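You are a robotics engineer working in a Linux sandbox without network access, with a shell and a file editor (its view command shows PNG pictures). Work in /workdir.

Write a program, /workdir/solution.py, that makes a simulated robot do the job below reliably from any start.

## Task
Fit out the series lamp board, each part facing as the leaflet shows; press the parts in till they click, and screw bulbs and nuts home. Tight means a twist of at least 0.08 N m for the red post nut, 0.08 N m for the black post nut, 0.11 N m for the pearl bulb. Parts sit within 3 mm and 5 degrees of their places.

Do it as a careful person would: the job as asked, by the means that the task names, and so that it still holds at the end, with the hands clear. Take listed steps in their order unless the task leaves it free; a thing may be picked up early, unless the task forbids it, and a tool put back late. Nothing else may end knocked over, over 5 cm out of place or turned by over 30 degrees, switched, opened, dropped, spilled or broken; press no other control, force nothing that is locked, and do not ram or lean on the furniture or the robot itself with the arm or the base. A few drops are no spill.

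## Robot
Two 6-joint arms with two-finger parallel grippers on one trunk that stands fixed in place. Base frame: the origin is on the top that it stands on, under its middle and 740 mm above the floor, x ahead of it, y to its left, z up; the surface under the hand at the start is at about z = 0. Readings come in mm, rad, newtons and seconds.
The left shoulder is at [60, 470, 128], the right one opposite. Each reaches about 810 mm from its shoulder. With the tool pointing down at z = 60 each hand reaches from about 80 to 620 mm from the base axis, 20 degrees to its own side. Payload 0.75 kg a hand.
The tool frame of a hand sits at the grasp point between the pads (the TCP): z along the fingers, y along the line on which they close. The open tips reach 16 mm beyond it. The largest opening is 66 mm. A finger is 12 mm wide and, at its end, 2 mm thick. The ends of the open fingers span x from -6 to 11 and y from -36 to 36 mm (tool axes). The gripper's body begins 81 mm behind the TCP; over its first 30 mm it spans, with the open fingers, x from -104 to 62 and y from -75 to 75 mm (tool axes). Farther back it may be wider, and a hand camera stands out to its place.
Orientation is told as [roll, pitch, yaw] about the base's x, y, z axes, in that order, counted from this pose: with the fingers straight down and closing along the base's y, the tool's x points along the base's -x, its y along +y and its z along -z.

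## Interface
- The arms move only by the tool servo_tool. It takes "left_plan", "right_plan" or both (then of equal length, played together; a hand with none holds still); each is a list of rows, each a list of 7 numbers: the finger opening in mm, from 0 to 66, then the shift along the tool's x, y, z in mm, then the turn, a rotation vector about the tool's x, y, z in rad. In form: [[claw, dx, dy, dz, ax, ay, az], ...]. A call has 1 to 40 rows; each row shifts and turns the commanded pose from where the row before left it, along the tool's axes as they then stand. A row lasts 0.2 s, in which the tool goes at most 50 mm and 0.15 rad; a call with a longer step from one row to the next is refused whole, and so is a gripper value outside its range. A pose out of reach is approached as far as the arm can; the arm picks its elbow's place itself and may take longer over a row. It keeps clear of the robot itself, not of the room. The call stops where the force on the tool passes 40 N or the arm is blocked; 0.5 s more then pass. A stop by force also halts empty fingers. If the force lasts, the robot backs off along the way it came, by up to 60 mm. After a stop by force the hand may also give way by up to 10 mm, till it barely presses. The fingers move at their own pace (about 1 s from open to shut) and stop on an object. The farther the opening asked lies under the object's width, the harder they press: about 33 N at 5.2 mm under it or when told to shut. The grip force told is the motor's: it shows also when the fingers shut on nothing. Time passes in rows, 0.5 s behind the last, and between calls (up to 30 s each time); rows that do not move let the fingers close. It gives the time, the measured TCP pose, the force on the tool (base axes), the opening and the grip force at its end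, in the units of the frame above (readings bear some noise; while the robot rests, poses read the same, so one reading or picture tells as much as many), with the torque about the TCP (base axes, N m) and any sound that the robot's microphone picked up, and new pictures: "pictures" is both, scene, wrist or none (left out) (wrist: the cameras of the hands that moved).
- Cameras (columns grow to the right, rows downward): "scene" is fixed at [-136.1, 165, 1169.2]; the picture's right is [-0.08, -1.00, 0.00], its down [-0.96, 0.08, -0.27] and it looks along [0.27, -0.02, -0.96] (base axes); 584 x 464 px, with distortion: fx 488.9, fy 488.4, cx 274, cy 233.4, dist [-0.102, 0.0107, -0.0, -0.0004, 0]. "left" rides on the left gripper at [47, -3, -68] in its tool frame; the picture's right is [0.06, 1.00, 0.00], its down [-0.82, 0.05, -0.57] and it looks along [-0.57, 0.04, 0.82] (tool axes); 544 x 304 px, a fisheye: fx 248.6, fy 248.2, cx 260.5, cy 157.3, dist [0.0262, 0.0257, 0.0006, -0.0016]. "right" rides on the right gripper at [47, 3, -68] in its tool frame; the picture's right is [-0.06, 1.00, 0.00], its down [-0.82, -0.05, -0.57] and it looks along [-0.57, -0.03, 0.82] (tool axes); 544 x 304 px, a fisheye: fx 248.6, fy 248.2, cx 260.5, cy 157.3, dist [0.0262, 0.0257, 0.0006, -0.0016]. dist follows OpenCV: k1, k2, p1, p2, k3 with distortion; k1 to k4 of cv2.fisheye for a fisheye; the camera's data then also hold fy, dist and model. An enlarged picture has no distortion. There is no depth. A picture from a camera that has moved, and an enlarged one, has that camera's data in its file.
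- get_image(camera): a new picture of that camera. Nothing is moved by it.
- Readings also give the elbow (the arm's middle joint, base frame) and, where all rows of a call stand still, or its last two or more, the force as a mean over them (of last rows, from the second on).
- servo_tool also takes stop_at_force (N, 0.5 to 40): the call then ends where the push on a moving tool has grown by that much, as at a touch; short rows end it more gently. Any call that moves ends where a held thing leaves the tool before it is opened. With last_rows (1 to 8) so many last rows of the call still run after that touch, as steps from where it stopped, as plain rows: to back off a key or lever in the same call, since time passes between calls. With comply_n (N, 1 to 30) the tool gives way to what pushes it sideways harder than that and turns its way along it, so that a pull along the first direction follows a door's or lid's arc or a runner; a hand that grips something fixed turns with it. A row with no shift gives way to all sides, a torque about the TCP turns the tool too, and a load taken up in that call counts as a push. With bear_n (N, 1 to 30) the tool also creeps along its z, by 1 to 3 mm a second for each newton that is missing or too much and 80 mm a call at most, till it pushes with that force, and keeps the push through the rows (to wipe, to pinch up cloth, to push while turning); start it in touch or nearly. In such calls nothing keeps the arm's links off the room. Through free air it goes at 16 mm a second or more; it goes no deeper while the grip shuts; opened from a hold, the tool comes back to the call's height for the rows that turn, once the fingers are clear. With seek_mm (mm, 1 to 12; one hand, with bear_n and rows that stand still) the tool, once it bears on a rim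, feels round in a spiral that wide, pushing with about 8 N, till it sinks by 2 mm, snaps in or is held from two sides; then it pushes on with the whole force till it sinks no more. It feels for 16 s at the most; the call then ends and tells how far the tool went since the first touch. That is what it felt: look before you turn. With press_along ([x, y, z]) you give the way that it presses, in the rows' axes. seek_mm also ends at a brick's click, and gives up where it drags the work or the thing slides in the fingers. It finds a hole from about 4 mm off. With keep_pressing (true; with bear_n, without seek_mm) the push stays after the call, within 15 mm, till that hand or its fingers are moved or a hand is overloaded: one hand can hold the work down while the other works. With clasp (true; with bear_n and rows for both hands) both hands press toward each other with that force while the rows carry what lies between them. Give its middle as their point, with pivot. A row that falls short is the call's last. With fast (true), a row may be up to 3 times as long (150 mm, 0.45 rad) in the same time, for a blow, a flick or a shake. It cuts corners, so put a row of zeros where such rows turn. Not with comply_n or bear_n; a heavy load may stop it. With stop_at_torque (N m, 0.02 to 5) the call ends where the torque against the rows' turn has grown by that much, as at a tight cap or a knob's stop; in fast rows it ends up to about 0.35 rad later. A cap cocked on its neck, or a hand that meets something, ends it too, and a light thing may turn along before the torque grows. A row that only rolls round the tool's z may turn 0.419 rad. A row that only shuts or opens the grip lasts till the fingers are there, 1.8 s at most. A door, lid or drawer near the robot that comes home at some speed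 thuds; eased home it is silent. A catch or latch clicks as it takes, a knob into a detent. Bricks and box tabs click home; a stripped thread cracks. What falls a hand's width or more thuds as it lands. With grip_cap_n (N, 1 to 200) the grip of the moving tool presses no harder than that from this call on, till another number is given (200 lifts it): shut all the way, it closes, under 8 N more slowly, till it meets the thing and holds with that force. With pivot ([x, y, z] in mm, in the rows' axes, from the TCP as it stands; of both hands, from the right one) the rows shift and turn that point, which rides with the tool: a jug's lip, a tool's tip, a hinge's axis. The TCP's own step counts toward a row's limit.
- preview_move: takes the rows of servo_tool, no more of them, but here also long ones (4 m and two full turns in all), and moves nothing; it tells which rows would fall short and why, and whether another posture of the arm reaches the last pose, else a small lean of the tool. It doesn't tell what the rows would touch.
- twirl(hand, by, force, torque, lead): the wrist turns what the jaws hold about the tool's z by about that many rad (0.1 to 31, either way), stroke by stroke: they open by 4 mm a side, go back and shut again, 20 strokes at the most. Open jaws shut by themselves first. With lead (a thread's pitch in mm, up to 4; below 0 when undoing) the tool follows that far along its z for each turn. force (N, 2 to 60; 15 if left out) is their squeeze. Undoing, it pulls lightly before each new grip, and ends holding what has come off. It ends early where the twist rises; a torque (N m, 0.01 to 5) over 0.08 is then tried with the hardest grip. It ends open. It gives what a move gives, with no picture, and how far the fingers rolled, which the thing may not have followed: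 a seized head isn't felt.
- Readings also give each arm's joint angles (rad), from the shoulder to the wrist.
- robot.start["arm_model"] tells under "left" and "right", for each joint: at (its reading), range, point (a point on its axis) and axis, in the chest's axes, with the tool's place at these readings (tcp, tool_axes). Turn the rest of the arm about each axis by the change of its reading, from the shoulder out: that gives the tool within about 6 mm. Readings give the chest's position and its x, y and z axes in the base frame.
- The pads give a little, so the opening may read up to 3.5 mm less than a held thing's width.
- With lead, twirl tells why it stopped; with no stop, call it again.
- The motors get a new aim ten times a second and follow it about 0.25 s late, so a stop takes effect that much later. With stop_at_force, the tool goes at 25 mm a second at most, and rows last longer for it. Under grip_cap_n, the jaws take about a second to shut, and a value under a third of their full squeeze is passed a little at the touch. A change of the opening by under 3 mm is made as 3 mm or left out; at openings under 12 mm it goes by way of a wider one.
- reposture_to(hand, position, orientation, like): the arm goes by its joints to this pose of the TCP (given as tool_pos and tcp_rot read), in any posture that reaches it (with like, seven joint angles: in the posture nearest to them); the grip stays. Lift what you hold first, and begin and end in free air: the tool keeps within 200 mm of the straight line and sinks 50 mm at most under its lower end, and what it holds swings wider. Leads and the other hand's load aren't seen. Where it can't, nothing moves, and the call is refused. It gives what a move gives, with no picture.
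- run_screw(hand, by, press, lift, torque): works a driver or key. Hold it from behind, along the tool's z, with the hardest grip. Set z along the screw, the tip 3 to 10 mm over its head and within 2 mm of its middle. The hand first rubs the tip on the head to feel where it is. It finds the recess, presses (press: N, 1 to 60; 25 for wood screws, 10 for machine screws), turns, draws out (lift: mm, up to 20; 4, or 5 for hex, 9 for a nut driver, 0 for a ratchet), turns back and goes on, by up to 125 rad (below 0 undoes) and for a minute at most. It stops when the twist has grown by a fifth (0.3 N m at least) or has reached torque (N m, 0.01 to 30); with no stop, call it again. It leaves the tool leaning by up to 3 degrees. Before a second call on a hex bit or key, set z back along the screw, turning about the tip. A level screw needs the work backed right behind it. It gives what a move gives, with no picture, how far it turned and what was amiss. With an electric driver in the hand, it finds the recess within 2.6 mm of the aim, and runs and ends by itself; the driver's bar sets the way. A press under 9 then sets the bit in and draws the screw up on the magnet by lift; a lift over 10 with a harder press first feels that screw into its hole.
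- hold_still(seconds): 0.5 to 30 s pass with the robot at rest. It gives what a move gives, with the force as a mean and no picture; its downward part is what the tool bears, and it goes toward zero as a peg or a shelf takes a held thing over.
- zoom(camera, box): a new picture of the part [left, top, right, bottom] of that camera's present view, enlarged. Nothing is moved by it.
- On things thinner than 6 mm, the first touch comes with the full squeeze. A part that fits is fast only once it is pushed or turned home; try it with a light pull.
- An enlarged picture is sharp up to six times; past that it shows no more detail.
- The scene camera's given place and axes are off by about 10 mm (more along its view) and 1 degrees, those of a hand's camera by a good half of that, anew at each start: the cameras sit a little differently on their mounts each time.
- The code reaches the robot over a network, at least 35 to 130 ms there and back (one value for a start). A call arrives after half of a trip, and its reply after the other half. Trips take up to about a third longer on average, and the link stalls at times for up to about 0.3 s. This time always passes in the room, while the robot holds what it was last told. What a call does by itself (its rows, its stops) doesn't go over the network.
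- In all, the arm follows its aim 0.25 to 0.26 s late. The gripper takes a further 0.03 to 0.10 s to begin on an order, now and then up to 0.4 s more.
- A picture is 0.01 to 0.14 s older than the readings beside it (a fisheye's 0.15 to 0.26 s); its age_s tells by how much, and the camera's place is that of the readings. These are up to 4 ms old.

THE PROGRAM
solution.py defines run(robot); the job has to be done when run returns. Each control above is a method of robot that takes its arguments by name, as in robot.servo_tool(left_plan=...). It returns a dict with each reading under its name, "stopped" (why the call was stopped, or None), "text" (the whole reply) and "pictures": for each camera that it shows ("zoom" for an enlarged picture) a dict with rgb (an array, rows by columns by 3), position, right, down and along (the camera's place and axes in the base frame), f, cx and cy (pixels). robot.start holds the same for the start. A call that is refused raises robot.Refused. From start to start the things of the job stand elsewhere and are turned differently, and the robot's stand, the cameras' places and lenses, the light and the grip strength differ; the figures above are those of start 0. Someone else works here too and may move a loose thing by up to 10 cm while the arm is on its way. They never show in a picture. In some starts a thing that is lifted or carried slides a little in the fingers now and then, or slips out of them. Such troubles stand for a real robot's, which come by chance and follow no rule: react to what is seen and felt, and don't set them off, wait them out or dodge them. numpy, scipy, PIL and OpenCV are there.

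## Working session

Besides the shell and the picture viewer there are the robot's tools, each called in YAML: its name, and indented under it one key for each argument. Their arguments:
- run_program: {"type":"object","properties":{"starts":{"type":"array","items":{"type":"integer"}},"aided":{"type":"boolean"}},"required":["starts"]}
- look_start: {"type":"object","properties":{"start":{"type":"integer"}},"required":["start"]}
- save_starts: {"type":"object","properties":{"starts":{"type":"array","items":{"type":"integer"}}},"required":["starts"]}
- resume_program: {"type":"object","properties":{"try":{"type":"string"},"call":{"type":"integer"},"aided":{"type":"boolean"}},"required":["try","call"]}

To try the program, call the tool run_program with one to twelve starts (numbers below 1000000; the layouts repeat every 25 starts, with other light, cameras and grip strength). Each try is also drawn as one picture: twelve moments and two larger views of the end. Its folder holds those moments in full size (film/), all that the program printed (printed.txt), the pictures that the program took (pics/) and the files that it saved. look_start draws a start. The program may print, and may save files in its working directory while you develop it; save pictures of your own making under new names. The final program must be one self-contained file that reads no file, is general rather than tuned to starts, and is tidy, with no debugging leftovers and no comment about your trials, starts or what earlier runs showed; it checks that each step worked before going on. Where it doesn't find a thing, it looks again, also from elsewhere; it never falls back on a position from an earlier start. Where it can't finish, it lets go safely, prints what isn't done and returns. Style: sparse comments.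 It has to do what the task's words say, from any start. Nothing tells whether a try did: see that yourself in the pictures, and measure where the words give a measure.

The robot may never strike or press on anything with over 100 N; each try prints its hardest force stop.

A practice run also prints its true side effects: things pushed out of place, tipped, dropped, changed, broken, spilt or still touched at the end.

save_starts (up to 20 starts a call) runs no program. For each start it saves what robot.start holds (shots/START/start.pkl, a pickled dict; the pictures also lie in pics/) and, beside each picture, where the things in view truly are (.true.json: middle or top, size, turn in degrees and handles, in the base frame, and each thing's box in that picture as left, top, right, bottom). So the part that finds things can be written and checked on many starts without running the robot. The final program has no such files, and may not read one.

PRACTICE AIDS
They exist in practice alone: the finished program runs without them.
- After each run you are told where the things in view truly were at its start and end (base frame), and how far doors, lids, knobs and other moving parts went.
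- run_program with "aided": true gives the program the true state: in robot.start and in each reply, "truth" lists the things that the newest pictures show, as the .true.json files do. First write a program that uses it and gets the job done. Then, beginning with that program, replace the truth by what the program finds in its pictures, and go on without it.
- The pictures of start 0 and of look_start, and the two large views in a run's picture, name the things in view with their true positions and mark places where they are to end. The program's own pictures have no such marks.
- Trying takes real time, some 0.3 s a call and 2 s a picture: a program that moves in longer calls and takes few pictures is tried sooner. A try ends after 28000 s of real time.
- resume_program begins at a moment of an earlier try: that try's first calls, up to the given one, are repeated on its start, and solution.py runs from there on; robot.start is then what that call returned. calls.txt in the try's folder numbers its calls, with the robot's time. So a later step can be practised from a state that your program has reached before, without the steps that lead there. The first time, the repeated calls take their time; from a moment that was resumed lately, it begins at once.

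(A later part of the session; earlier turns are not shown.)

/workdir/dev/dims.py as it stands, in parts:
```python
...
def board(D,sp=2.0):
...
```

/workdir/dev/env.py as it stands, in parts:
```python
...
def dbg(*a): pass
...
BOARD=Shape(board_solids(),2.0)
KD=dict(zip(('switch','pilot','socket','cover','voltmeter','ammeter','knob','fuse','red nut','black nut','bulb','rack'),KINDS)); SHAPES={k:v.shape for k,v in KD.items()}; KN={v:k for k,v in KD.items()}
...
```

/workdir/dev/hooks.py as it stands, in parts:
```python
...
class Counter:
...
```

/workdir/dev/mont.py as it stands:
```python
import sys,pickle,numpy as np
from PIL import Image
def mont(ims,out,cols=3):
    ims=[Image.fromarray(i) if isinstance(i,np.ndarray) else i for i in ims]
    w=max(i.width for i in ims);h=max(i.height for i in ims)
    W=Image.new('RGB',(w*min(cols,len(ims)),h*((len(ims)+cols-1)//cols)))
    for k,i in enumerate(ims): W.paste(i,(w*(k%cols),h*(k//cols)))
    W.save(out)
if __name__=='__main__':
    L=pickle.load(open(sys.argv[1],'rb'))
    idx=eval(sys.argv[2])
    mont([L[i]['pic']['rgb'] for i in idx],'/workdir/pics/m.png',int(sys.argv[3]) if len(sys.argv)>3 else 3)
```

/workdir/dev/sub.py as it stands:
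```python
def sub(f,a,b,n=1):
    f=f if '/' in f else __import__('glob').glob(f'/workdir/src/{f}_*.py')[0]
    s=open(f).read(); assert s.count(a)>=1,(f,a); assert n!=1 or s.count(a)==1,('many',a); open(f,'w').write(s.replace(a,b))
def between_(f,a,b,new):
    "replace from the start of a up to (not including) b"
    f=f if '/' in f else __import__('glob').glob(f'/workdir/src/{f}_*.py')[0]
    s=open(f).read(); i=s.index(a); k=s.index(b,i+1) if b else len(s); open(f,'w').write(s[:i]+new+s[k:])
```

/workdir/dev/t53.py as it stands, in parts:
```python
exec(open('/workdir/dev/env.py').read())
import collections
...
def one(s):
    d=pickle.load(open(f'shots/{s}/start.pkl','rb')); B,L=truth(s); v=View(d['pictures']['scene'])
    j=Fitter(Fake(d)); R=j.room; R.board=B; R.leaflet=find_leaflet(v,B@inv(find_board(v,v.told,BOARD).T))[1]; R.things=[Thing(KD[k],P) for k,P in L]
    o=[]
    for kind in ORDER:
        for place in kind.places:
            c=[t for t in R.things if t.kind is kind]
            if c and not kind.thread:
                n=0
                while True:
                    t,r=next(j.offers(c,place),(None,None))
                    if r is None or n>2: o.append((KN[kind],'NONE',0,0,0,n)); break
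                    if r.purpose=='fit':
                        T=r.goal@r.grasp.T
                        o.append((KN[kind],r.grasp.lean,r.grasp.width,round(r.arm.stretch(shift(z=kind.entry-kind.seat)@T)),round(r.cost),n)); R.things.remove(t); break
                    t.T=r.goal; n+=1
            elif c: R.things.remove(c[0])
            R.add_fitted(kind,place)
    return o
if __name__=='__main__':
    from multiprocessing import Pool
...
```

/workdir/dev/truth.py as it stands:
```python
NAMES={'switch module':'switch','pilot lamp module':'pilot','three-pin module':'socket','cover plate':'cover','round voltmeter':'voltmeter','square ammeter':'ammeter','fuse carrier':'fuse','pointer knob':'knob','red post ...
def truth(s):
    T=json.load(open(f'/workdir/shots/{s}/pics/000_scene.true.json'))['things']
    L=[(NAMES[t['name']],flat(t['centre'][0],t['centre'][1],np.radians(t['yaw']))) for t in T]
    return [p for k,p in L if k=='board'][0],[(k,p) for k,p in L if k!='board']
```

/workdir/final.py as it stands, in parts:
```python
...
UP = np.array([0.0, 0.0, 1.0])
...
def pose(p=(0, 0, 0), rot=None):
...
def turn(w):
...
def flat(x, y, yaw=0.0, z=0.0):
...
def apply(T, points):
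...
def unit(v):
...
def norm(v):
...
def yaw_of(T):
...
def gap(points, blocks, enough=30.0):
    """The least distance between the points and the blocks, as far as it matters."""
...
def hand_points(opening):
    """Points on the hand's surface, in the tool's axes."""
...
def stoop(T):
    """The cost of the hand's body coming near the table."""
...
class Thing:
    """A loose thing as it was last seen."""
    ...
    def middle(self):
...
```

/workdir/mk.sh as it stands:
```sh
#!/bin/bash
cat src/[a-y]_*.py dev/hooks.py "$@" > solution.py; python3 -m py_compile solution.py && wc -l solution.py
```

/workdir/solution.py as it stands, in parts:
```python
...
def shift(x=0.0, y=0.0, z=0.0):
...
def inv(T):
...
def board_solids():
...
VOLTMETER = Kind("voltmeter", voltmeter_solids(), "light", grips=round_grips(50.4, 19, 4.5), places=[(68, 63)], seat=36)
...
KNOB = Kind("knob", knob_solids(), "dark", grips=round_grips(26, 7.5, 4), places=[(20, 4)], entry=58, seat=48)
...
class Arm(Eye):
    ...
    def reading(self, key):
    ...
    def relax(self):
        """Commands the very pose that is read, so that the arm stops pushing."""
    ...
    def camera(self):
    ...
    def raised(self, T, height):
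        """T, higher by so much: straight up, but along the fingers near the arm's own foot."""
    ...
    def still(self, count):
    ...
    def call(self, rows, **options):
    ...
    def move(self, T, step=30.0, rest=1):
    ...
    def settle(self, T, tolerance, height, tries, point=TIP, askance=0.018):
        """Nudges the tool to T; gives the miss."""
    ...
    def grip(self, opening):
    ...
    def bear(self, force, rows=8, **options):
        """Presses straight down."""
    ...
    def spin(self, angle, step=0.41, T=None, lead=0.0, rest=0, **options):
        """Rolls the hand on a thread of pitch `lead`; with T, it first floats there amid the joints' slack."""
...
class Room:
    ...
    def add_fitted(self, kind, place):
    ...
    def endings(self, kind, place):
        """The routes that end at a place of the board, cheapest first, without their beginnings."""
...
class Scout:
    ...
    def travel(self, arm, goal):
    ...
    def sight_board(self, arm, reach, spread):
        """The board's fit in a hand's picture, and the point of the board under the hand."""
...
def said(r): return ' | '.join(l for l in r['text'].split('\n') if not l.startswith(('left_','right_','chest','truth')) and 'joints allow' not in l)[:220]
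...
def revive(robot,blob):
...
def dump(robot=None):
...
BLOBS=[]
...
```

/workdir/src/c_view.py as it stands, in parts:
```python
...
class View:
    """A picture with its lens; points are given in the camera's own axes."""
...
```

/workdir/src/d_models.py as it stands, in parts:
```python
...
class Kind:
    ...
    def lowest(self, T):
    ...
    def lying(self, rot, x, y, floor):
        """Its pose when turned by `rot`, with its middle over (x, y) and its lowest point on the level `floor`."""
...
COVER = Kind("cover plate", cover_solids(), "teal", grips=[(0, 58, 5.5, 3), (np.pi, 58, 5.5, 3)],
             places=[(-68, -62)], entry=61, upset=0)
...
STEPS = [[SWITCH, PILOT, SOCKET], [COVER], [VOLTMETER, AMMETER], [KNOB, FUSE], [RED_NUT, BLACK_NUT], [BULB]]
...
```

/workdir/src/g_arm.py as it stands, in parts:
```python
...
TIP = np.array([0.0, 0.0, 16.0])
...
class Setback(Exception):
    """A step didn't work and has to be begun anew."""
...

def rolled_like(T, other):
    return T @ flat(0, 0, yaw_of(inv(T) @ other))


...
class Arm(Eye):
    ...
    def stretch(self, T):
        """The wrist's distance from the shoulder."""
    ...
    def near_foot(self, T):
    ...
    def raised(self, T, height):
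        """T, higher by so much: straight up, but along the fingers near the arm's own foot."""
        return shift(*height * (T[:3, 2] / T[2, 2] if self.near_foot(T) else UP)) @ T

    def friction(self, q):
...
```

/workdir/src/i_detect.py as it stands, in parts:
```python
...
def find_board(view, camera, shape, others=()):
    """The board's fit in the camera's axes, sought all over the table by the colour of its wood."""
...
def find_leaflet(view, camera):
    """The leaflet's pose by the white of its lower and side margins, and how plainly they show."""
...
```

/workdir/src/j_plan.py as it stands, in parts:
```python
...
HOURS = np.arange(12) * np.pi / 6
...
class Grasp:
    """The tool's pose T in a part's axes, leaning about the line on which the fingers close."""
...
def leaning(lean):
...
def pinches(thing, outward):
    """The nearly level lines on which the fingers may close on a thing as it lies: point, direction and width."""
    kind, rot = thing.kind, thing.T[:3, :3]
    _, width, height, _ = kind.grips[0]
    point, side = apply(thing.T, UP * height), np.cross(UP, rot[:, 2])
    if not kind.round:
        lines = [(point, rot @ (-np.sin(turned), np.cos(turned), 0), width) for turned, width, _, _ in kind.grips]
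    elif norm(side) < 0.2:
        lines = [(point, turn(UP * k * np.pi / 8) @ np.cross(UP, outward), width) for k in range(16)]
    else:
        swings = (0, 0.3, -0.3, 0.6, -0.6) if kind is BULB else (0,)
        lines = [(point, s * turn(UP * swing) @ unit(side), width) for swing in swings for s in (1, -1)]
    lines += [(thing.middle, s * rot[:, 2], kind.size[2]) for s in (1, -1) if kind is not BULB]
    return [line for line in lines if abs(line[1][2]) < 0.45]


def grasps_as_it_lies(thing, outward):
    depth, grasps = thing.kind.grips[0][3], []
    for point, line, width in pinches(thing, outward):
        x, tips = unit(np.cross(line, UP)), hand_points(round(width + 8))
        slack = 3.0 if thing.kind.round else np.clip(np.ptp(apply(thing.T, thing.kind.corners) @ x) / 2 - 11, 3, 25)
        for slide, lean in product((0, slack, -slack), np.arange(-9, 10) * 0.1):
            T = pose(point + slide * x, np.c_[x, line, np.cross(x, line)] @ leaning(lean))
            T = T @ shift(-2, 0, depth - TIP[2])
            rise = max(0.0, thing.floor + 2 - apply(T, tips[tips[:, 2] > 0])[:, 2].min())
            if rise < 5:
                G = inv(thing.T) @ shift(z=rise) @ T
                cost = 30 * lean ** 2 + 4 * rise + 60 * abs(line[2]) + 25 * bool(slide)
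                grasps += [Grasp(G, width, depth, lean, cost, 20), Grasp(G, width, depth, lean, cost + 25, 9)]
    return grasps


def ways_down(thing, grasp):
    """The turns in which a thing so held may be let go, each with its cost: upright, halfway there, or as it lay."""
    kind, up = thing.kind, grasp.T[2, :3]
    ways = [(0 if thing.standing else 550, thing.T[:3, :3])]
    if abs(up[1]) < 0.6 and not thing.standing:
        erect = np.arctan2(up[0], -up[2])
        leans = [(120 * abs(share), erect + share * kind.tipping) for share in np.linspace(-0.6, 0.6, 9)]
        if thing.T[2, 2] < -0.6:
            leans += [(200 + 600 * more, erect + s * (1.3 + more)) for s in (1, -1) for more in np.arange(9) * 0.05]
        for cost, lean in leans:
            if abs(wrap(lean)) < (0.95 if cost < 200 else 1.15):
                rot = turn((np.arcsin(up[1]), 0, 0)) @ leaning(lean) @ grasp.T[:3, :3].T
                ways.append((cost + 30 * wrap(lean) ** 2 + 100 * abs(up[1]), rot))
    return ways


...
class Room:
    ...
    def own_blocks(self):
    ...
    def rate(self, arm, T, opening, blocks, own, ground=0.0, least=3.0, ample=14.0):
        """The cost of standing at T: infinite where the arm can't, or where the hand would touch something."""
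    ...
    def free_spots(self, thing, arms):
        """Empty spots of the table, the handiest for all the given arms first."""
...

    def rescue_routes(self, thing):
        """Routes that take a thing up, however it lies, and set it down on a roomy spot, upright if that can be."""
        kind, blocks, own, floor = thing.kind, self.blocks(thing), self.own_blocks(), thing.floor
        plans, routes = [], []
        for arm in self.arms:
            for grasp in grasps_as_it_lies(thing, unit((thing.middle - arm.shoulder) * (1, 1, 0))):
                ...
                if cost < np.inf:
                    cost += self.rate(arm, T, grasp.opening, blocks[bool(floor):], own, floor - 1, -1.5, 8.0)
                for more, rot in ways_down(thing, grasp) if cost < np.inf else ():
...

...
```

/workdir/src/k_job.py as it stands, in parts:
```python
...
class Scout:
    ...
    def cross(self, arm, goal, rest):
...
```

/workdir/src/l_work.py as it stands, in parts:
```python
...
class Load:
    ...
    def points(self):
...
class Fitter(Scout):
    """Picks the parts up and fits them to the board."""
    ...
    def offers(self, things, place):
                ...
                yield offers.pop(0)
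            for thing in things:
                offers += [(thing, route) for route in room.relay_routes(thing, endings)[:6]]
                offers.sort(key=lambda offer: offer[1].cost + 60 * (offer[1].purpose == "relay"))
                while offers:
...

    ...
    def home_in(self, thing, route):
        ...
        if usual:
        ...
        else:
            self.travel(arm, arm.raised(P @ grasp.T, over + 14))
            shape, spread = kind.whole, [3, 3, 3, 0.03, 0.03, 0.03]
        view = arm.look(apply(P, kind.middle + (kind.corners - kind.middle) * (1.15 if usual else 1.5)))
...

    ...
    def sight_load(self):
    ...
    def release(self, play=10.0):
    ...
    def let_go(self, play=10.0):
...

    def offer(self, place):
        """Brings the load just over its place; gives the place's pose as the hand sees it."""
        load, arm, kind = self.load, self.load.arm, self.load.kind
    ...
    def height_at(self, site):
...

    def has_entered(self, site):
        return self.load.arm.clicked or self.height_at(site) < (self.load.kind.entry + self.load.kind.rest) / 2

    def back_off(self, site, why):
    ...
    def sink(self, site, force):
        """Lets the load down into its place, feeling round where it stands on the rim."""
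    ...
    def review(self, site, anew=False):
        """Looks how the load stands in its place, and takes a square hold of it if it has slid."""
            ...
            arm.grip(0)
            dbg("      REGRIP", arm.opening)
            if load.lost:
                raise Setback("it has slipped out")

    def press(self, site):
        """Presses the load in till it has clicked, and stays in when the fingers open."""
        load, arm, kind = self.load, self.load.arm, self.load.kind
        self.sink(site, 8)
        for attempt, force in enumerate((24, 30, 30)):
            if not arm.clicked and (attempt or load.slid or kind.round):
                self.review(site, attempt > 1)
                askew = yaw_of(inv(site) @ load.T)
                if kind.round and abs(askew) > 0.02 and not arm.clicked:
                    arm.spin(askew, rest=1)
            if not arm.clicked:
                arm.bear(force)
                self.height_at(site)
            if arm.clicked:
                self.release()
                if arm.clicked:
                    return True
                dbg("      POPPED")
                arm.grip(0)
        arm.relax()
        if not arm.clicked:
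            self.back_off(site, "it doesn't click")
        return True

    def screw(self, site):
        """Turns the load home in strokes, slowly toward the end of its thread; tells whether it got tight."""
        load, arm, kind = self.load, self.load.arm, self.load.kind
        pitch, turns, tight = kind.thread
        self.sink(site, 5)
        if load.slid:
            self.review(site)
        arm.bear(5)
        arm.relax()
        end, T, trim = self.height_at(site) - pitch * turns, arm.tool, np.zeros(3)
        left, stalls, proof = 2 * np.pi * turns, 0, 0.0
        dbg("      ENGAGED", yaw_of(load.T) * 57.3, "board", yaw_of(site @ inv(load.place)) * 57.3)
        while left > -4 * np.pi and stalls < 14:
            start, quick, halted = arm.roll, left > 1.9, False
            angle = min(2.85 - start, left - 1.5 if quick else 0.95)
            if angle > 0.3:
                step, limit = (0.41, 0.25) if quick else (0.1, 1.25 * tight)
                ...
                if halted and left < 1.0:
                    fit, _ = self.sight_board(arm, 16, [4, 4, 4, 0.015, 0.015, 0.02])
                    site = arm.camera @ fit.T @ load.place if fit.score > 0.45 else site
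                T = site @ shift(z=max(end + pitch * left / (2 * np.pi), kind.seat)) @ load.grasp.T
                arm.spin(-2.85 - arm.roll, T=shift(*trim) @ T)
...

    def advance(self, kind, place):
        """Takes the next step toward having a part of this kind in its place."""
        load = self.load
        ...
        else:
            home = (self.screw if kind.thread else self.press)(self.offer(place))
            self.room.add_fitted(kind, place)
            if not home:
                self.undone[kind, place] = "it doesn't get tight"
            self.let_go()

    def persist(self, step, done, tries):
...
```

```bash
cd /workdir && cat > dev/e18.py <<'E'

def run(robot):
    _,blob,_=BLOBS[0]; j=revive(robot,blob); robot=j.robot
    def tr(tag,arm):
        r=robot.get_image(camera='scene'); t=r.get('truth'); t=t['things'] if isinstance(t,dict) else t
        print(tag,arm.clicked,arm.opening,arm.reading('force'),arm.reading('ft_torque'),[(x['name'][:9],np.round(x['centre']).tolist(),x['yaw']) for x in t if any(w in x['name'] for w in('board','knob','volt'))])
    try:
        for kind in (KNOB,VOLTMETER):
            place=kind.places[0]; R=j.room
            fitted=list(R.fitted); R.solids=board_solids(); R.fitted=[]
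            for k,p in fitted:
                if k is not kind: R.add_fitted(k,p)
            end=R.endings(kind,place)[0]; R.add_fitted(kind,place); arm=end.arm; arm.claw=end.grasp.width+10
            T=end.goal@end.grasp.T; j.travel(arm,shift(z=25)@T)
            fit,about=j.sight_board(arm,16,[4,4,4,0.015,0.015,0.02]); T=arm.camera@fit.T@inv(R.board)@T
            arm.move(T,6.0); arm.settle(T,0.8,1.2,3); arm.clicked=True; tr('down',arm)
            arm.grip(0); tr('shut',arm)
            for i in range(2):
                r=arm.spin(-0.055,0.03,rest=2); print(said(r)); tr('spun',arm)
            arm.relax(); arm.grip(end.grasp.width+10); tr('open',arm)
            arm.grip(0)
            for i in range(6):
                r=arm.call([[0,0,0,-3,0,0,0]]+arm.still(2)); print(said(r)); tr('pull',arm)
                if not arm.clicked: break
            arm.relax(); arm.bear(24); tr('pressed',arm); arm.relax(); arm.grip(end.grasp.width+10); arm.move(arm.raised(arm.tool,40),15.0); tr('end',arm)
    finally: dump(robot)
E
./res.sh 036_start76:346 && cat dev/e18.py >> solution.py && python3 -m py_compile solution.py
```

```text
2520 solution.py
```

resume_program:
  try: "036_start76"
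  call: 346
  aided: true

```text
start 76: the program ran to its end; ended at 725 s after 68 calls; force stops 0; side effects: none; picture: runs/037_start76/film.png
truly, at the start (base frame, mm): series lamp board middle [325.0, 42.0, 38.0], turned -90.0 degrees; switch module middle [300.0, 389.0, 14.0], turned -89.0 degrees; switch module middle [276.0, 297.0, 14.0], turned 89.0 degrees; switch module middle [183.0, 358.0, 14.0], turned -112.0 degrees; pilot lamp module middle [82.0, 334.0, 13.0], turned -86.0 degrees; three-pin module middle [127.0, 231.0, 12.0], turned -60.0 degrees; cover plate middle [522.0, 293.0, 5.0], turned 8.0 degrees; round voltmeter middle [130.0, -43.0, 13.0], turned 179.0 degrees; square ammeter middle [244.0, -268.0, 13.0], turned -112.0 degrees; fuse carrier middle [477.0, 127.0, 15.0], turned 148.0 degrees; fuse carrier middle [355.0, 324.0, 15.0], turned -112.0 degrees; pointer knob middle [101.0, -109.0, 9.0], turned -142.0 degrees; red post nut middle [48.0, -308.0, 9.0], turned 87.0 degrees; black post nut middle [225.0, -391.0, 9.0], turned -167.0 degrees; pearl bulb middle [251.0, -454.0, 38.0], turned -163.0 degrees; pearl bulb middle [319.0, -219.0, 38.0], turned -65.0 degrees
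truly, at the end (base frame, mm): series lamp board middle [323.0, 44.0, 38.0], turned -91.0 degrees; switch module middle [263.0, 180.0, 51.0], turned -91.0 degrees; switch module middle [262.0, 152.0, 51.0], turned -91.0 degrees; switch module middle [262.0, 124.0, 51.0], turned -91.0 degrees; pilot lamp module middle [262.0, 96.0, 50.0], turned -91.0 degrees; three-pin module middle [261.0, 57.0, 49.0], turned -91.0 degrees; cover plate middle [262.0, 113.0, 53.0], turned -91.0 degrees; round voltmeter middle [385.0, -25.0, 49.0], turned -85.0 degrees; square ammeter middle [385.0, -95.0, 49.0], turned -91.0 degrees; fuse carrier middle [477.0, 127.0, 15.0], turned 148.0 degrees; fuse carrier middle [355.0, 324.0, 15.0], turned -112.0 degrees; pointer knob middle [327.0, 24.0, 57.0], turned -93.0 degrees; red post nut middle [48.0, -308.0, 9.0], turned 87.0 degrees; pearl bulb middle [251.0, -454.0, 38.0], turned -163.0 degrees; pearl bulb middle [319.0, -219.0, 38.0], turned -65.0 degrees; pearl bulb middle [476.0, -256.0, 38.0], turned -147.0 degrees
1.0, -2.6, 26.9] [0.41, 0.35, 0.02] [('series la', [324.0, 44.0, 38.0], -91.0), ('round vol', [386.0, -24.0, 49.0], -91.0), ('pointer k', [327.0, 24.0, 57.0], -93.0)]
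end True 35.6 [-0.6, 1.3, -5.7] [-0.3, -0.14, -0.02] [('series la', [324.0, 44.0, 38.0], -91.0), ('round vol', [386.0, -24.0, 49.0], -91.0), ('pointer k', [327.0, 24.0, 57.0], -93.0)]
down True 60.6 [8.1, 13.3, 3.6] [-0.21, 0.15, 0.0] [('series la', [324.0, 44.0, 38.0], -91.0), ('round vol', [386.0, -24.0, 49.0], -91.0), ('pointer k', [327.0, 24.0, 57.0], -93.0)]
shut True 49.6 [6.6, 10.6, 3.8] [-0.35, 0.12, -0.02] [('series la', [324.0, 44.0, 38.0], -91.0), ('round vol', [386.0, -24.0, 49.0], -90.0), ('pointer k', [327.0, 24.0, 57.0], -93.0)]
clock: 708.4
spun True 49.6 [0.8, 5.2, 0.3] [-0.45, -0.05, -0.18] [('series la', [324.0, 44.0, 38.0], -91.0), ('round vol', [386.0, -24.0, 49.0], -88.0), ('pointer k', [327.0, 24.0, 57.0], -93.0)]
clock: 709.9
spun True 49.6 [4.1, 8.1, 3.3] [-0.56, -0.11, -0.17] [('series la', [324.0, 44.0, 38.0], -91.0), ('round vol', [386.0, -24.0, 49.0], -85.0), ('pointer k', [327.0, 24.0, 57.0], -93.0)]
open True 60.4 [-0.5, 1.3, 7.9] [-0.22, -0.09, 0.09] [('series la', [324.0, 44.0, 38.0], -91.0), ('round vol', [386.0, -24.0, 49.0], -85.0), ('pointer k', [327.0, 24.0, 57.0], -93.0)]
clock: 714.6
pull True 49.6 [-8.7, -11.3, -0.7] [0.32, -0.27, -0.04] [('series la', [324.0, 44.0, 38.0], -91.0), ('round vol', [386.0, -24.0, 49.0], -85.0), ('pointer k', [327.0, 24.0, 57.0], -93.0)]
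clock: 715.9
pull True 49.6 [-9.9, -12.2, -3.8] [0.38, -0.31, 0.0] [('series la', [324.0, 44.0, 38.0], -91.0), ('round vol', [386.0, -24.0, 49.0], -85.0), ('pointer k', [327.0, 24.0, 57.0], -93.0)]
clock: 717.2
pull True 49.6 [-9.9, -11.3, -6.2] [0.34, -0.39, -0.04] [('series la', [324.0, 44.0, 38.0], -91.0), ('round vol', [386.0, -24.0, 49.0], -85.0), ('pointer k', [327.0, 24.0, 57.0], -93.0)]
clock: 718.5 | heard: pop
pull False 49.6 [-11.9, -12.6, -4.3] [0.27, -0.2, -0.02] [('series la', [323.0, 44.0, 38.0], -91.0), ('round vol', [385.0, -25.0, 51.0], -85.0), ('pointer k', [327.0, 24.0, 57.0], -93.0)]
pressed True 49.6 [3.0, 5.4, 28.0] [-0.47, 0.27, 0.03] [('series la', [323.0, 44.0, 38.0], -91.0), ('round vol', [385.0, -25.0, 49.0], -85.0), ('pointer k', [327.0, 24.0, 57.0], -93.0)]
end True 60.6 [-3.1, -4.9, -3.4] [0.16, -0.13, -0.02] [('series la', [323.0, 44.0, 38.0], -91.0), ('round vol', [385.0, -25.0, 49.0], -85.0), ('pointer k', [327.0, 24.0, 57.0], -93.0)]
real 937 in calls 168
```

```bash
cd /workdir && head -c 3500 runs/037_start76/printed.txt | sed "s/series la/B/; s/round vol/V/; s/pointer k/K/" | cut -c1-175
```

```text
down True 36.0 [2.0, -2.6, 4.8] [0.32, 0.16, -0.04] [('B', [325.0, 42.0, 38.0], -90.0), ('V', [388.0, -27.0, 49.0], -90.0), ('K', [329.0, 22.0, 57.0], -97.0)]
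shut True 24.6 [3.1, -3.9, 8.2] [0.26, 0.14, -0.03] [('B', [325.0, 42.0, 38.0], -90.0), ('V', [388.0, -27.0, 49.0], -90.0), ('K', [329.0, 22.0, 57.0], -97.0)]
clock: 664.0
spun True 24.6 [3.8, -4.8, 8.5] [0.23, 0.16, -0.08] [('B', [325.0, 42.0, 38.0], -90.0), ('V', [388.0, -27.0, 49.0], -90.0), ('K', [329.0, 22.0, 57.0], -94.0)]
clock: 665.5
spun True 24.6 [4.4, -5.2, 8.9] [0.25, 0.17, -0.13] [('B', [325.0, 42.0, 38.0], -90.0), ('V', [388.0, -27.0, 49.0], -90.0), ('K', [329.0, 22.0, 57.0], -91.0)]
open True 35.6 [-0.9, 1.1, -0.2] [-0.07, -0.11, 0.0] [('B', [325.0, 42.0, 38.0], -90.0), ('V', [388.0, -27.0, 49.0], -90.0), ('K', [329.0, 22.0, 57.0], -91.0)]
clock: 670.1
pull True 24.6 [-3.2, 5.8, 1.3] [-0.33, -0.21, 0.02] [('B', [325.0, 42.0, 38.0], -90.0), ('V', [388.0, -27.0, 49.0], -90.0), ('K', [329.0, 22.0, 57.0], -91.0)]
clock: 671.4
pull True 24.6 [-6.0, 7.9, -0.1] [-0.48, -0.27, 0.05] [('B', [325.0, 42.0, 38.0], -90.0), ('V', [388.0, -27.0, 49.0], -90.0), ('K', [329.0, 22.0, 57.0], -91.0)]
clock: 672.6
pull True 24.6 [-4.5, 8.0, 0.0] [-0.52, -0.27, 0.01] [('B', [325.0, 42.0, 38.0], -90.0), ('V', [388.0, -27.0, 49.0], -90.0), ('K', [329.0, 22.0, 57.0], -91.0)]
clock: 674.0
pull True 24.6 [-4.7, 7.3, -2.6] [-0.57, -0.25, 0.0] [('B', [325.0, 42.0, 38.0], -90.0), ('V', [387.0, -26.0, 49.0], -90.0), ('K', [329.0, 22.0, 57.0], -91.0)]
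clock: 675.3
pull True 24.6 [-6.1, 10.4, -4.1] [-0.46, -0.26, 0.03] [('B', [324.0, 43.0, 38.0], -90.0), ('V', [387.0, -25.0, 49.0], -90.0), ('K', [328.0, 23.0, 57.0], -91.0)]
clock: 676.6
pull True 24.6 [-7.9, 12.1, -5.7] [-0.45, -0.25, 0.03] [('B', [324.0, 44.0, 38.0], -91.0), ('V', [386.0, -24.0, 49.0], -91.0), ('K', [327.0, 24.0, 57.0], -92.0)]
pressed True 24.4 [1.0, -2.6, 26.9] [0.41, 0.35, 0.02] [('B', [324.0, 44.0, 38.0], -91.0), ('V', [386.0, -24.0, 49.0], -91.0), ('K', [327.0, 24.0, 57.0], -93.0)]
end True 35.6 [-0.6, 1.3, -5.7] [-0.3, -0.14, -0.02] [('B', [324.0, 44.0, 38.0], -91.0), ('V', [386.0, -24.0, 49.0], -91.0), ('K', [327.0, 24.0, 57.0], -93.0)]
down True 60.6 [8.1, 13.3, 3.6] [-0.21, 0.15, 0.0] [('B', [324.0, 44.0, 38.0], -91.0), ('V', [386.0, -24.0, 49.0], -91.0), ('K', [327.0, 24.0, 57.0], -93.0)]
shut True 49.6 [6.6, 10.6, 3.8] [-0.35, 0.12, -0.02] [('B', [324.0, 44.0, 38.0], -91.0), ('V', [386.0, -24.0, 49.0], -90.0), ('K', [327.0, 24.0, 57.0], -93.0)]
clock: 708.4
spun True 49.6 [0.8, 5.2, 0.3] [-0.45, -0.05, -0.18] [('B', [324.0, 44.0, 38.0], -91.0), ('V', [386.0, -24.0, 49.0], -88.0), ('K', [327.0, 24.0, 57.0], -93.0)]
clock: 709.9
spun True 49.6 [4.1, 8.1, 3.3] [-0.56, -0.11, -0.17] [('B', [324.0, 44.0, 38.0], -91.0), ('V', [386.0, -24.0, 49.0], -85.0), ('K', [327.0, 24.0, 57.0], -93.0)]
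open True 60.4 [-0.5, 1.3, 7.9] [-0.22, -0.09, 0.09] [('B', [324.0, 44.0, 38.0], -91.0), ('V', [386.0, -24.0, 49.0], -85.0), ('K', [327.0, 24.0, 57.0], -93.0)]
clock: 714.6
pull True 49.6 [-8.7, -11.3, -0.7] [0.32, -0
```

```bash
cd /workdir && python3 - <<'E'
exec(open('dev/sub.py').read())
sub('l','''    def offer(self, place):
''','''    def resight(self, site):
        """The load's place as the hand sees it now, since the board may have given way."""
        arm = self.load.arm
        fit, _ = self.sight_board(arm, 16, [4, 4, 4, 0.015, 0.015, 0.02])
        return arm.camera @ fit.T @ self.load.place if fit.score > 0.45 else site

    def offer(self, place):
''')
sub('l','''                    fit, _ = self.sight_board(arm, 16, [4, 4, 4, 0.015, 0.015, 0.02])
                    site = arm.camera @ fit.T @ load.place if fit.score > 0.45 else site
''','''                    site = self.resight(site)
''')
sub('l','''            dbg("      REGRIP", arm.opening)
            if load.lost:
                raise Setback("it has slipped out")
''','''            dbg("      REGRIP", arm.opening)
            self.sight_load()
''')
between_('l','    def press(self, site):','    def screw(self, site):','''    def press(self, site):
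        """Presses the load in till it has clicked, and stays in when the fingers open."""
        load, arm, kind = self.load, self.load.arm, self.load.kind
        self.sink(site, 8)
        for attempt, force in enumerate((24, 30, 30)):
            if not arm.clicked and (attempt or load.slid or kind.round):
                self.review(site, attempt > 1)
                if kind.round and abs(self.yaw_at(site)) > 0.02 and not arm.clicked:
                    arm.spin(self.yaw_at(site), rest=1)
            if not arm.clicked:
                arm.bear(force)
                self.height_at(site)
            if arm.clicked:
                self.release()
                if arm.clicked:
                    return
                dbg("      POPPED")
                arm.grip(0)
        arm.relax()
        if not arm.clicked:
            self.back_off(site, "it doesn't click")

    def true_up(self, site):
        """Turns a round part in its seat till it is seen to face the right way; tells whether it does."""
        load, arm = self.load, self.load.arm
        for _ in range(4):
            self.release()
            site = self.resight(site)
            load.H = inv(arm.tool) @ site @ flat(0, 0, self.yaw_at(site), load.kind.seat)
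            self.sight_load()
            dbg("      FACING", self.yaw_at(site) * 57.3)
            if arm.clicked and abs(self.yaw_at(site)) < 0.04:
                return True
            arm.grip(0)
            self.sight_load()
            arm.spin(self.yaw_at(site), 0.03, rest=2)
            if not arm.clicked:
                arm.bear(24)
        return False

''')
sub('l','''    def has_entered(self, site):
''','''    def yaw_at(self, site):
        return yaw_of(inv(site) @ self.load.T)

    def has_entered(self, site):
''')
sub('l','''            home = (self.screw if kind.thread else self.press)(self.offer(place))
            self.room.add_fitted(kind, place)
            if not home:
                self.undone[kind, place] = "it doesn't get tight"
            self.let_go()
''','''            self.install(self.offer(place), place)
''')
sub('l','''    def advance(self, kind, place):
''','''    def install(self, site, place):
        kind = self.load.kind
        if not kind.thread:
            self.press(site)
            if kind.round and not self.true_up(site):
                self.undone[kind, place] = "it doesn't face the right way"
        elif not self.screw(site):
            self.undone[kind, place] = "it doesn't get tight"
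        self.room.add_fitted(kind, place)
        self.let_go()

    def advance(self, kind, place):
''')
E
cat > dev/drop.py <<'E'
# plausible resting poses of dropped parts (height-map descent) and whether the rescue planner has a route
exec(open('/workdir/dev/env.py').read())
import collections
class Fake:
    Refused=Exception
    def __init__(s,d): s.start=d
ORDER=[(k,p) for st in STEPS for k in st for p in k.places]
def room_for(s,stage):
    d=pickle.load(open(f'/workdir/shots/{s}/start.pkl','rb')); B,L=truth(s); v=View(d['pictures']['scene'])
    j=Fitter(Fake(d)); R=j.room; R.board=B
    if s not in LEAF: LEAF[s]=find_leaflet(v,B@inv(find_board(v,v.told,BOARD).T))[1]
    R.leaflet=LEAF[s]; R.things=[Thing(KD[k],P) for k,P in L]
    for n,(k,p) in enumerate(ORDER[:stage+1]):
        c=[t for t in R.things if t.kind is k]
        if c: R.things.remove(c[0])
        if n<stage: R.add_fitted(k,p)
    return j
LEAF={}
def heightmap(R):
    H=np.zeros((600,800),np.float32)
    for so in R.solids:
        if np.ptp(so.rings[...,2])<1: continue
        for rg in so.rings:
            m=np.zeros(H.shape,np.uint8); cv2.fillConvexPoly(m,np.round(rg[:,:2]+(400,300)).astype(np.int32),1); H=np.maximum(H,m*rg[:,2].max())
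    return H
def skin(kind):
    P=[]
    for so in kind.shape.solids:
        if np.ptp(so.rings[...,2])<1: continue
        r=so.rings; n=r.shape[1]; caps=np.concatenate([np.repeat(r[:1].mean(1,keepdims=True),n,1),r,np.repeat(r[-1:].mean(1,keepdims=True),n,1)])
        for a,b in zip(caps,caps[1:]):
            for i in range(n):
                k=(i+1)%n; nu=int(max(norm(a[i]-a[k]),norm(b[i]-b[k]))/3)+2; nv=int(norm(a[i]-b[i])/3)+2
                u,v=np.meshgrid(np.linspace(0,1,nu),np.linspace(0,1,nv)); u=u.reshape(-1,1); v=v.reshape(-1,1)
                P.append((1-v)*((1-u)*a[i]+u*a[k])+v*((1-u)*b[i]+u*b[k]))
    P=np.concatenate(P); _,i=np.unique(np.round(P/1.5),axis=0,return_index=True); return P[i]-kind.middle
def drop(kind,P,H,rng):
    def h(rot,xy):
        Q=P@rot.T; i=np.clip(np.round(Q[:,:2]+xy+(400,300)).astype(int),0,(799,599)); return (H[i[:,1],i[:,0]]-Q[:,2]).max()
    rot=turn(UP*rng.uniform(0,6.3))@turn(np.r_[rng.normal(0,0.15 if kind is COVER else 0.8,2),0]); xy=rng.uniform((-180,-100),(180,100)); z=h(rot,xy); fails=0
    while fails<120:
        s=rng.choice([0.3,1,2.5]); w=rng.normal(0,s*2/kind.size.max(),3)*(1,1,0.3); w=w if kind is not COVER else rot@((w@rot)*(3,1,1)); d=rng.normal(0,0.5*s,2); r2=turn(w)@rot; z2=h(r2,xy+d)
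        if z-6<z2<z-0.12*norm(d)-0.01 or (z2<z-6 and False): rot,xy,z,fails=r2,xy+d,z2,0
        else: fails+=1
    return pose(np.r_[xy,z],rot)@pose(-kind.middle)
def make(stage):
    kind=ORDER[stage][0]; rng=np.random.default_rng(stage); P=skin(kind); H=heightmap(room_for(0,stage).room)
    return [(stage,int(rng.integers(20)),drop(kind,P,H,rng)) for _ in range(40 if kind is COVER else 14)]
def test(c):
    stage,s,T=c; j=room_for(s,stage); R=j.room; t=Thing(ORDER[stage][0],R.board@T); R.things.append(t); t0=time.time()
    if t.standing: return 'standing',0,0
    r=R.rescue_routes(t); return (round(r[0].cost),round(np.degrees(np.arccos(min(1,r[0].goal[2,2])))),time.time()-t0) if r else ('NONE',0,time.time()-t0)
if __name__=='__main__':
    from multiprocessing import Pool
    import os
    with Pool(2) as p:
        if not os.path.exists('/workdir/dev/drops.pkl'): pickle.dump(sum(p.map(make,[1,3,4,5,6,7,8,10,11,12,13,15]),[]),open('/workdir/dev/drops.pkl','wb'))
        C=pickle.load(open('/workdir/dev/drops.pkl','rb')); res=p.map(test,C,4)
    pickle.dump(res,open('/workdir/dev/dropres.pkl','wb')); S=collections.defaultdict(list)
    for n,(c,r) in enumerate(zip(C,res)): S[c[0]].append((n,c,r))
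    for st,v in S.items():
        k=ORDER[st][0]; print(k.name,len(v),'none',sum(r[0]=='NONE' for _,_,r in v),'asitlay',sum(r[0] not in('NONE','standing') and r[0]>=550 for _,_,r in v),'maxt %.0f'%max(r[2] for _,_,r in v),
            ' '.join(f"#{n}:t{np.degrees(np.arccos(np.clip(c[2][2,2],-1,1))):.0f}z{k.lowest(c[2]):.0f}" for n,c,r in v if r[0]=='NONE'))
E
time python3 dev/drop.py
```

```text
switch module 14 none 1 asitlay 0 maxt 1 #13:t56z54
pilot lamp module 14 none 0 asitlay 2 maxt 1 
three-pin module 14 none 0 asitlay 0 maxt 1 
cover plate 40 none 4 asitlay 2 maxt 2 #42:t23z42 #43:t44z7 #54:t35z8 #56:t35z55
voltmeter 14 none 0 asitlay 0 maxt 7 
ammeter 14 none 1 asitlay 0 maxt 1 #97:t66z0
knob 14 none 0 asitlay 1 maxt 2 
fuse carrier 14 none 1 asitlay 5 maxt 1 #129:t178z48
red nut 14 none 0 asitlay 1 maxt 4 
black nut 14 none 0 asitlay 2 maxt 3 
bulb 14 none 2 asitlay 0 maxt 3 #166:t79z0 #171:t79z0
bulb 14 none 1 asitlay 0 maxt 2 #183:t78z54
real	2m42.478s
user	5m13.570s
sys	0m3.336s
```

```bash
cd /workdir && cat > dev/drop2.py <<'E'
exec(open('/workdir/dev/drop.py').read().split("if __name__")[0])
C=pickle.load(open('dev/drops.pkl','rb')); res=pickle.load(open('dev/dropres.pkl','rb'))
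for n,(c,r) in enumerate(zip(C,res)):
    if r[0]!='NONE': continue
    stage,s,T=c; j=room_for(s,stage); R=j.room; t=Thing(ORDER[stage][0],R.board@T); R.things.append(t)
    blocks,own,floor=R.blocks(t),R.own_blocks(),t.floor; why=collections.Counter(); best=-99
    for arm in R.arms:
        for g in grasps_as_it_lies(t,unit((t.middle-arm.shoulder)*(1,1,0))):
            G=t.T@g.T; pts=apply(G,hand_points(g.opening))
            if stoop(G)==np.inf: why['stoop']+=1
            elif arm.stretch(G)>600: why['far']+=1
            elif gap(pts,blocks[bool(floor):],8)<-1.5: why['clear']+=1; best=max(best,gap(pts,blocks[bool(floor):],8))
            elif R.rate(arm,G,g.opening,blocks[bool(floor):],own,floor-1,-1.5,8.0)==np.inf: why['other']+=1
            else: why['ok']+=1
    print(n,t.kind.name,'layout',s,'on board at',apply(T,t.kind.middle).round(),'up',T[2,:3].round(2),'floor',floor,'world',t.middle.round(),dict(why),'best clear %.1f'%best)
E
python3 dev/drop2.py
```

```text
13 switch module layout 12 on board at [-145.   29.   76.] up [0.69 0.47 0.55] floor 48.0 world [364. 186.  76.] {} best clear -99.0
42 cover plate layout 13 on board at [-171.  -24.   59.] up [0.11 0.38 0.92] floor 48.0 world [301. 111.  59.] {} best clear -99.0
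43 cover plate layout 4 on board at [-186.   18.   50.] up [ 0.32 -0.62  0.72] floor 0.0 world [343. 126.  50.] {} best clear -99.0
54 cover plate layout 16 on board at [ -35. -119.   41.] up [0.24 0.52 0.82] floor 0.0 world [ 478. -115.   41.] {} best clear -99.0
56 cover plate layout 0 on board at [57. 63. 68.] up [-0.    0.57  0.82] floor 48.0 world [335. 110.  68.] {} best clear -99.0
97 ammeter layout 15 on board at [ 42. 124.  23.] up [ 0.91 -0.    0.41] floor 0.0 world [ 441. -115.   23.] {'far': 436, 'stoop': 48, 'clear': 428} best clear -4.5
129 fuse carrier layout 9 on board at [27. 83. 63.] up [ 0.   -0.04 -1.  ] floor 48.0 world [418. -66.  63.] {'far': 466, 'clear': 446} best clear -2.1
166 bulb layout 17 on board at [-148.  126.   19.] up [0.9  0.39 0.2 ] floor 0.0 world [504. 254.  19.] {'clear': 1018, 'stoop': 240, 'far': 1022} best clear -4.8
171 bulb layout 1 on board at [116. 127.  19.] up [-0.59 -0.78  0.2 ] floor 0.0 world [452. -74.  19.] {'clear': 952, 'far': 1088, 'stoop': 240} best clear -1.6
183 bulb layout 1 on board at [-98.  -5.  73.] up [0.3  0.93 0.2 ] floor 48.0 world [320. 140.  73.] {'clear': 1274, 'far': 1006} best clear -2.5
```

```bash
cd /workdir && python3 - <<'E'
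exec(open('dev/sub.py').read())
sub('j','''    """The nearly level lines on which the fingers may close on a thing as it lies: point, direction and width."""
''','''    """The lines on which the fingers may close on a thing as it lies: point, direction and width."""
''')
sub('j','abs(line[1][2]) < 0.45]','abs(line[1][2]) < 0.8]')
between_('j','def grasps_as_it_lies(thing, outward):','def ways_down','''def grasps_as_it_lies(thing, outward):
    kind, rot = thing.kind, thing.T[:3, :3]
    depth, grasps = kind.grips[0][3], []
    for point, line, width in pinches(thing, outward):
        x, tips = unit(np.cross(line, UP)), hand_points(round(width + 8))
        axis = np.abs(x @ rot).argmax()
        slack = 3 * x if kind.round else rot[:, axis] * np.clip(kind.size[axis] / 2 - 11, 3, 25)
        for slide, lean in product((0, 1, -1), np.arange(-9, 10) * 0.1):
            T = pose(point + slide * slack, np.c_[x, line, np.cross(x, line)] @ leaning(lean))
            T = T @ shift(-2, 0, depth - TIP[2])
            rise = max(0.0, thing.floor + 2 - apply(T, tips[tips[:, 2] > 0])[:, 2].min())
            if rise < 6.5:
                G = inv(thing.T) @ backed_off(T, rise)
                cost = 30 * lean ** 2 + 4 * rise + 60 * abs(line[2]) + 25 * abs(slide)
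                cost += 600 * (rise > 5) + 600 * max(abs(line[2]) - 0.45, 0)
                grasps += [Grasp(G, width, depth, lean, cost, 20), Grasp(G, width, depth, lean, cost + 25, 9)]
    return grasps


''')
sub('g','''def rolled_like(T, other):
''','''def backed_off(T, height):
    """The tool, higher by so much, with each pad still in its plane."""
    way = UP - T[2, 1] * T[:3, 1]
    return shift(*height * way / way[2]) @ T


def rolled_like(T, other):
''')
sub('g','''        return shift(*height * (T[:3, 2] / T[2, 2] if self.near_foot(T) else UP)) @ T
''','''        return shift(*height * (T[:3, 2] / T[2, 2] if self.near_foot(T) else UP)) @ T
''')
sub('l','''            self.travel(arm, arm.raised(P @ grasp.T, over + 14))
''','''            self.travel(arm, (arm.raised if arm.near_foot(P @ grasp.T) else backed_off)(P @ grasp.T, over + 14))
''')
sub('j','def rescue_routes(self, thing):','def rescue_routes(self, thing, least):')
sub('j','own, floor - 1, -1.5, 8.0)','own, floor - 1, least, 8.0)')
sub('l','''        for thing in things:
            yield from ((thing, route) for route in room.rescue_routes(thing))
''','''        for least, thing in product((-1.5, -6.0), things):
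            yield from ((thing, route) for route in room.rescue_routes(thing, least))
''')
sub('dev/drop.py','r=R.rescue_routes(t);','r=R.rescue_routes(t,-1.5) or R.rescue_routes(t,-6.0);')
E
cp dev/dropres.pkl /tmp/old.pkl; time python3 dev/drop.py; python3 dev/drop2.py; python3 - <<'E'
import pickle
a=pickle.load(open('/tmp/old.pkl','rb')); b=pickle.load(open('/workdir/dev/dropres.pkl','rb'))
print([(n,x[:2],y[:2]) for n,(x,y) in enumerate(zip(a,b)) if x[0]!=y[0] and (x[0]=='NONE' or y[0]=='NONE' or abs(x[0]-y[0])>30)])
E
```

```text
switch module 14 none 0 asitlay 0 maxt 1 
pilot lamp module 14 none 0 asitlay 2 maxt 1 
three-pin module 14 none 0 asitlay 0 maxt 1 
cover plate 40 none 2 asitlay 2 maxt 2 #45:t26z8 #70:t26z8
voltmeter 14 none 0 asitlay 0 maxt 4 
ammeter 14 none 0 asitlay 1 maxt 1 
knob 14 none 0 asitlay 1 maxt 1 
fuse carrier 14 none 0 asitlay 6 maxt 1 
red nut 14 none 0 asitlay 1 maxt 3 
black nut 14 none 0 asitlay 2 maxt 3 
bulb 14 none 0 asitlay 1 maxt 2 
bulb 14 none 0 asitlay 0 maxt 3 
45 cover plate layout 4 on board at [197.  -8.  45.] up [-0.37  0.24  0.9 ] floor 0.0 world [ 317. -257.   45.] {'far': 224, 'other': 2, 'clear': 24, 'ok': 206} best clear -3.0
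70 cover plate layout 4 on board at [-196.   22.   45.] up [-0.37 -0.25  0.9 ] floor 0.0 world [347. 136.  45.] {'clear': 58, 'ok': 228, 'far': 168, 'other': 2} best clear -1.5
[(13, ('NONE', 0), (56, 0)), (42, ('NONE', 0), (67, 0)), (43, ('NONE', 0), (161, 6)), (45, (44, 0), ('NONE', 0)), (54, ('NONE', 0), (337, 19)), (56, ('NONE', 0), (125, 0)), (70, (45, 0), ('NONE', 0)), (97, ('NONE', 0), (768, 66)), (129, ('NONE', 0), (557, 86)), (166, ('NONE', 0), (722, 79)), (171, ('NONE', 0), (224, 0)), (183, ('NONE', 0), (186, 0))]
real	2m18.945s
user	4m28.590s
sys	0m2.714s
```

```bash
cd /workdir && cat > dev/drop3.py <<'E'
exec(open('/workdir/dev/drop.py').read().split("if __name__")[0])
C=pickle.load(open('dev/drops.pkl','rb'))
for n in (45,70):
    stage,s,T=C[n]; j=room_for(s,stage); self=j.room; thing=Thing(ORDER[stage][0],self.board@T); self.things.append(thing); least=-1.5
    kind, blocks, own, floor = thing.kind, self.blocks(thing), self.own_blocks(), thing.floor; plans=[]
    for arm in self.arms:
        for grasp in grasps_as_it_lies(thing, unit((thing.middle - arm.shoulder) * (1, 1, 0))):
            T = thing.T @ grasp.T; cost = grasp.cost + stoop(T)
            if cost < np.inf: cost += self.rate(arm, T, grasp.opening, blocks[bool(floor):], own, floor - 1, least, 8.0)
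            for more, rot in ways_down(thing, grasp) if cost < np.inf else ():
                plans.append((cost + more + stoop(kind.lying(rot, 0, 0, 0) @ grasp.T), arm, grasp, rot))
    spots = {arm: self.free_spots(thing, [arm])[:60:3] for arm in self.arms}
    plans = sorted((plan for plan in plans if plan[0] < np.inf), key=lambda plan: plan[0])
    for cost, arm, grasp, rot in plans[:40:6]:
        goals = [kind.lying(turn(UP * yaw) @ rot, *spot, 0) for spot in spots[arm] for yaw in HOURS]
        m=np.array([(self.rate(arm, Q @ grasp.T, min(66.0, grasp.opening + 8), blocks, own, -3, 8.0),gap(apply(Q, kind.whole.points[::6]), blocks + own, 20.0)) for Q in goals])
        print(n,round(cost),arm.name,'lean %.1f'%grasp.lean,'tilt %.0f'%np.degrees(np.arccos(min(rot[2,2],1))),'best more',m[:,0].min().round(),'roomy',(m[:,1]>=20).sum(),'both',m[m[:,1]>=20,0].min(initial=999).round(),'low',apply(goals[0]@grasp.T,hand_points(66.0))[:,2].min().round(1))
E
python3 dev/drop3.py
```

```text
45 40 right lean 0.3 tilt 0 best more inf roomy 138 both 999.0 low -7.1
45 44 right lean 0.2 tilt 0 best more inf roomy 138 both 999.0 low -7.7
45 44 right lean 0.0 tilt 0 best more inf roomy 138 both 999.0 low -8.4
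45 45 right lean 0.0 tilt 0 best more inf roomy 138 both 999.0 low -8.8
45 46 right lean 0.4 tilt 0 best more inf roomy 138 both 999.0 low -6.5
45 48 right lean 0.5 tilt 0 best more inf roomy 138 both 999.0 low -7.1
45 50 right lean -0.1 tilt 0 best more inf roomy 138 both 999.0 low -9.2
70 38 left lean 0.2 tilt 0 best more inf roomy 214 both 999.0 low -7.7
70 42 left lean 0.0 tilt 0 best more inf roomy 214 both 999.0 low -8.7
70 45 left lean -0.1 tilt 0 best more inf roomy 214 both 999.0 low -7.9
70 45 left lean -0.3 tilt 0 best more inf roomy 214 both 999.0 low -7.0
70 47 left lean 0.0 tilt 0 best more inf roomy 214 both 999.0 low -8.7
70 49 left lean 0.1 tilt 0 best more inf roomy 214 both 999.0 low -8.7
70 51 left lean -0.1 tilt 0 best more inf roomy 214 both 999.0 low -9.2
```

```bash
cd /workdir && sed -i "s/print(n,round(cost),arm.name/print(n,apply(grasp.T,TIP).round(1),round(cost),arm.name/" dev/drop3.py && python3 dev/drop3.py | head -4; sed -n '/^def pinches/,/^def ways_down/p' src/j_plan.py
```

```text
45 [2.3 0.  2.7] 40 right lean 0.3 tilt 0 best more inf roomy 138 both 999.0 low -7.1
45 [27.5  0.   2.9] 44 right lean 0.2 tilt 0 best more inf roomy 138 both 999.0 low -7.7
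45 [-0.7 -0.   2. ] 44 right lean 0.0 tilt 0 best more inf roomy 138 both 999.0 low -8.4
45 [3.  0.  3.5] 45 right lean 0.0 tilt 0 best more inf roomy 138 both 999.0 low -8.8
def pinches(thing, outward):
    """The lines on which the fingers may close on a thing as it lies: point, direction and width."""
    kind, rot = thing.kind, thing.T[:3, :3]
    _, width, height, _ = kind.grips[0]
    point, side = apply(thing.T, UP * height), np.cross(UP, rot[:, 2])
    if not kind.round:
        lines = [(point, rot @ (-np.sin(turned), np.cos(turned), 0), width) for turned, width, _, _ in kind.grips]
    elif norm(side) < 0.2:
        lines = [(point, turn(UP * k * np.pi / 8) @ np.cross(UP, outward), width) for k in range(16)]
    else:
        swings = (0, 0.3, -0.3, 0.6, -0.6) if kind is BULB else (0,)
        lines = [(point, s * turn(UP * swing) @ unit(side), width) for swing in swings for s in (1, -1)]
    lines += [(thing.middle, s * rot[:, 2], kind.size[2]) for s in (1, -1) if kind is not BULB]
    return [line for line in lines if abs(line[1][2]) < 0.8]


def grasps_as_it_lies(thing, outward):
    kind, rot = thing.kind, thing.T[:3, :3]
    depth, grasps = kind.grips[0][3], []
    for point, line, width in pinches(thing, outward):
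        x, tips = unit(np.cross(line, UP)), hand_points(round(width + 8))
        axis = np.abs(x @ rot).argmax()
        slack = 3 * x if kind.round else rot[:, axis] * np.clip(kind.size[axis] / 2 - 11, 3, 25)
        for slide, lean in product((0, 1, -1), np.arange(-9, 10) * 0.1):
            T = pose(point + slide * slack, np.c_[x, line, np.cross(x, line)] @ leaning(lean))
            T = T @ shift(-2, 0, depth - TIP[2])
            rise = max(0.0, thing.floor + 2 - apply(T, tips[tips[:, 2] > 0])[:, 2].min())
            if rise < 6.5:
                G = inv(thing.T) @ backed_off(T, rise)
                cost = 30 * lean ** 2 + 4 * rise + 60 * abs(line[2]) + 25 * abs(slide)
                cost += 600 * (rise > 5) + 600 * max(abs(line[2]) - 0.45, 0)
                grasps += [Grasp(G, width, depth, lean, cost, 20), Grasp(G, width, depth, lean, cost + 25, 9)]
    return grasps


def ways_down(thing, grasp):
```

```bash
cd /workdir && sed -i "s/print(n,apply(grasp.T,TIP).round(1),/print(n,grasp.T.round(2).tolist(),rot.round(2).tolist(),grasp.width,/" dev/drop3.py && python3 dev/drop3.py | head -2; grep -n "def unit" -A3 src/a_head.py; grep -n "def turn" -A3 src/a_head.py
```

```text
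45 [[-1.0, 0.0, 0.09, 0.81], [0.0, 1.0, 0.0, 0.0], [-0.09, 0.0, -1.0, 18.63], [0.0, 0.0, 0.0, 1.0]] [[1.0, -0.0, 0.0], [0.0, 1.0, -0.0], [-0.0, 0.0, 1.0]] 58 40 right lean 0.3 tilt 0 best more inf roomy 138 both 999.0 low -7.1
45 [[-0.98, 0.0, 0.19, 24.5], [-0.0, 1.0, 0.0, 0.0], [-0.19, 0.0, -0.98, 18.64], [0.0, 0.0, 0.0, 1.0]] [[1.0, 0.0, 0.0], [0.0, 1.0, -0.0], [-0.0, 0.0, 1.0]] 58 44 right lean 0.2 tilt 0 best more inf roomy 138 both 999.0 low -7.7
59:def unit(v):
60-    return v / np.maximum(np.linalg.norm(v, axis=-1, keepdims=True), 1e-12)
61-
62-
27:def turn(w):
28-    return cv2.Rodrigues(np.asarray(w, float))[0]
29-
30-
```

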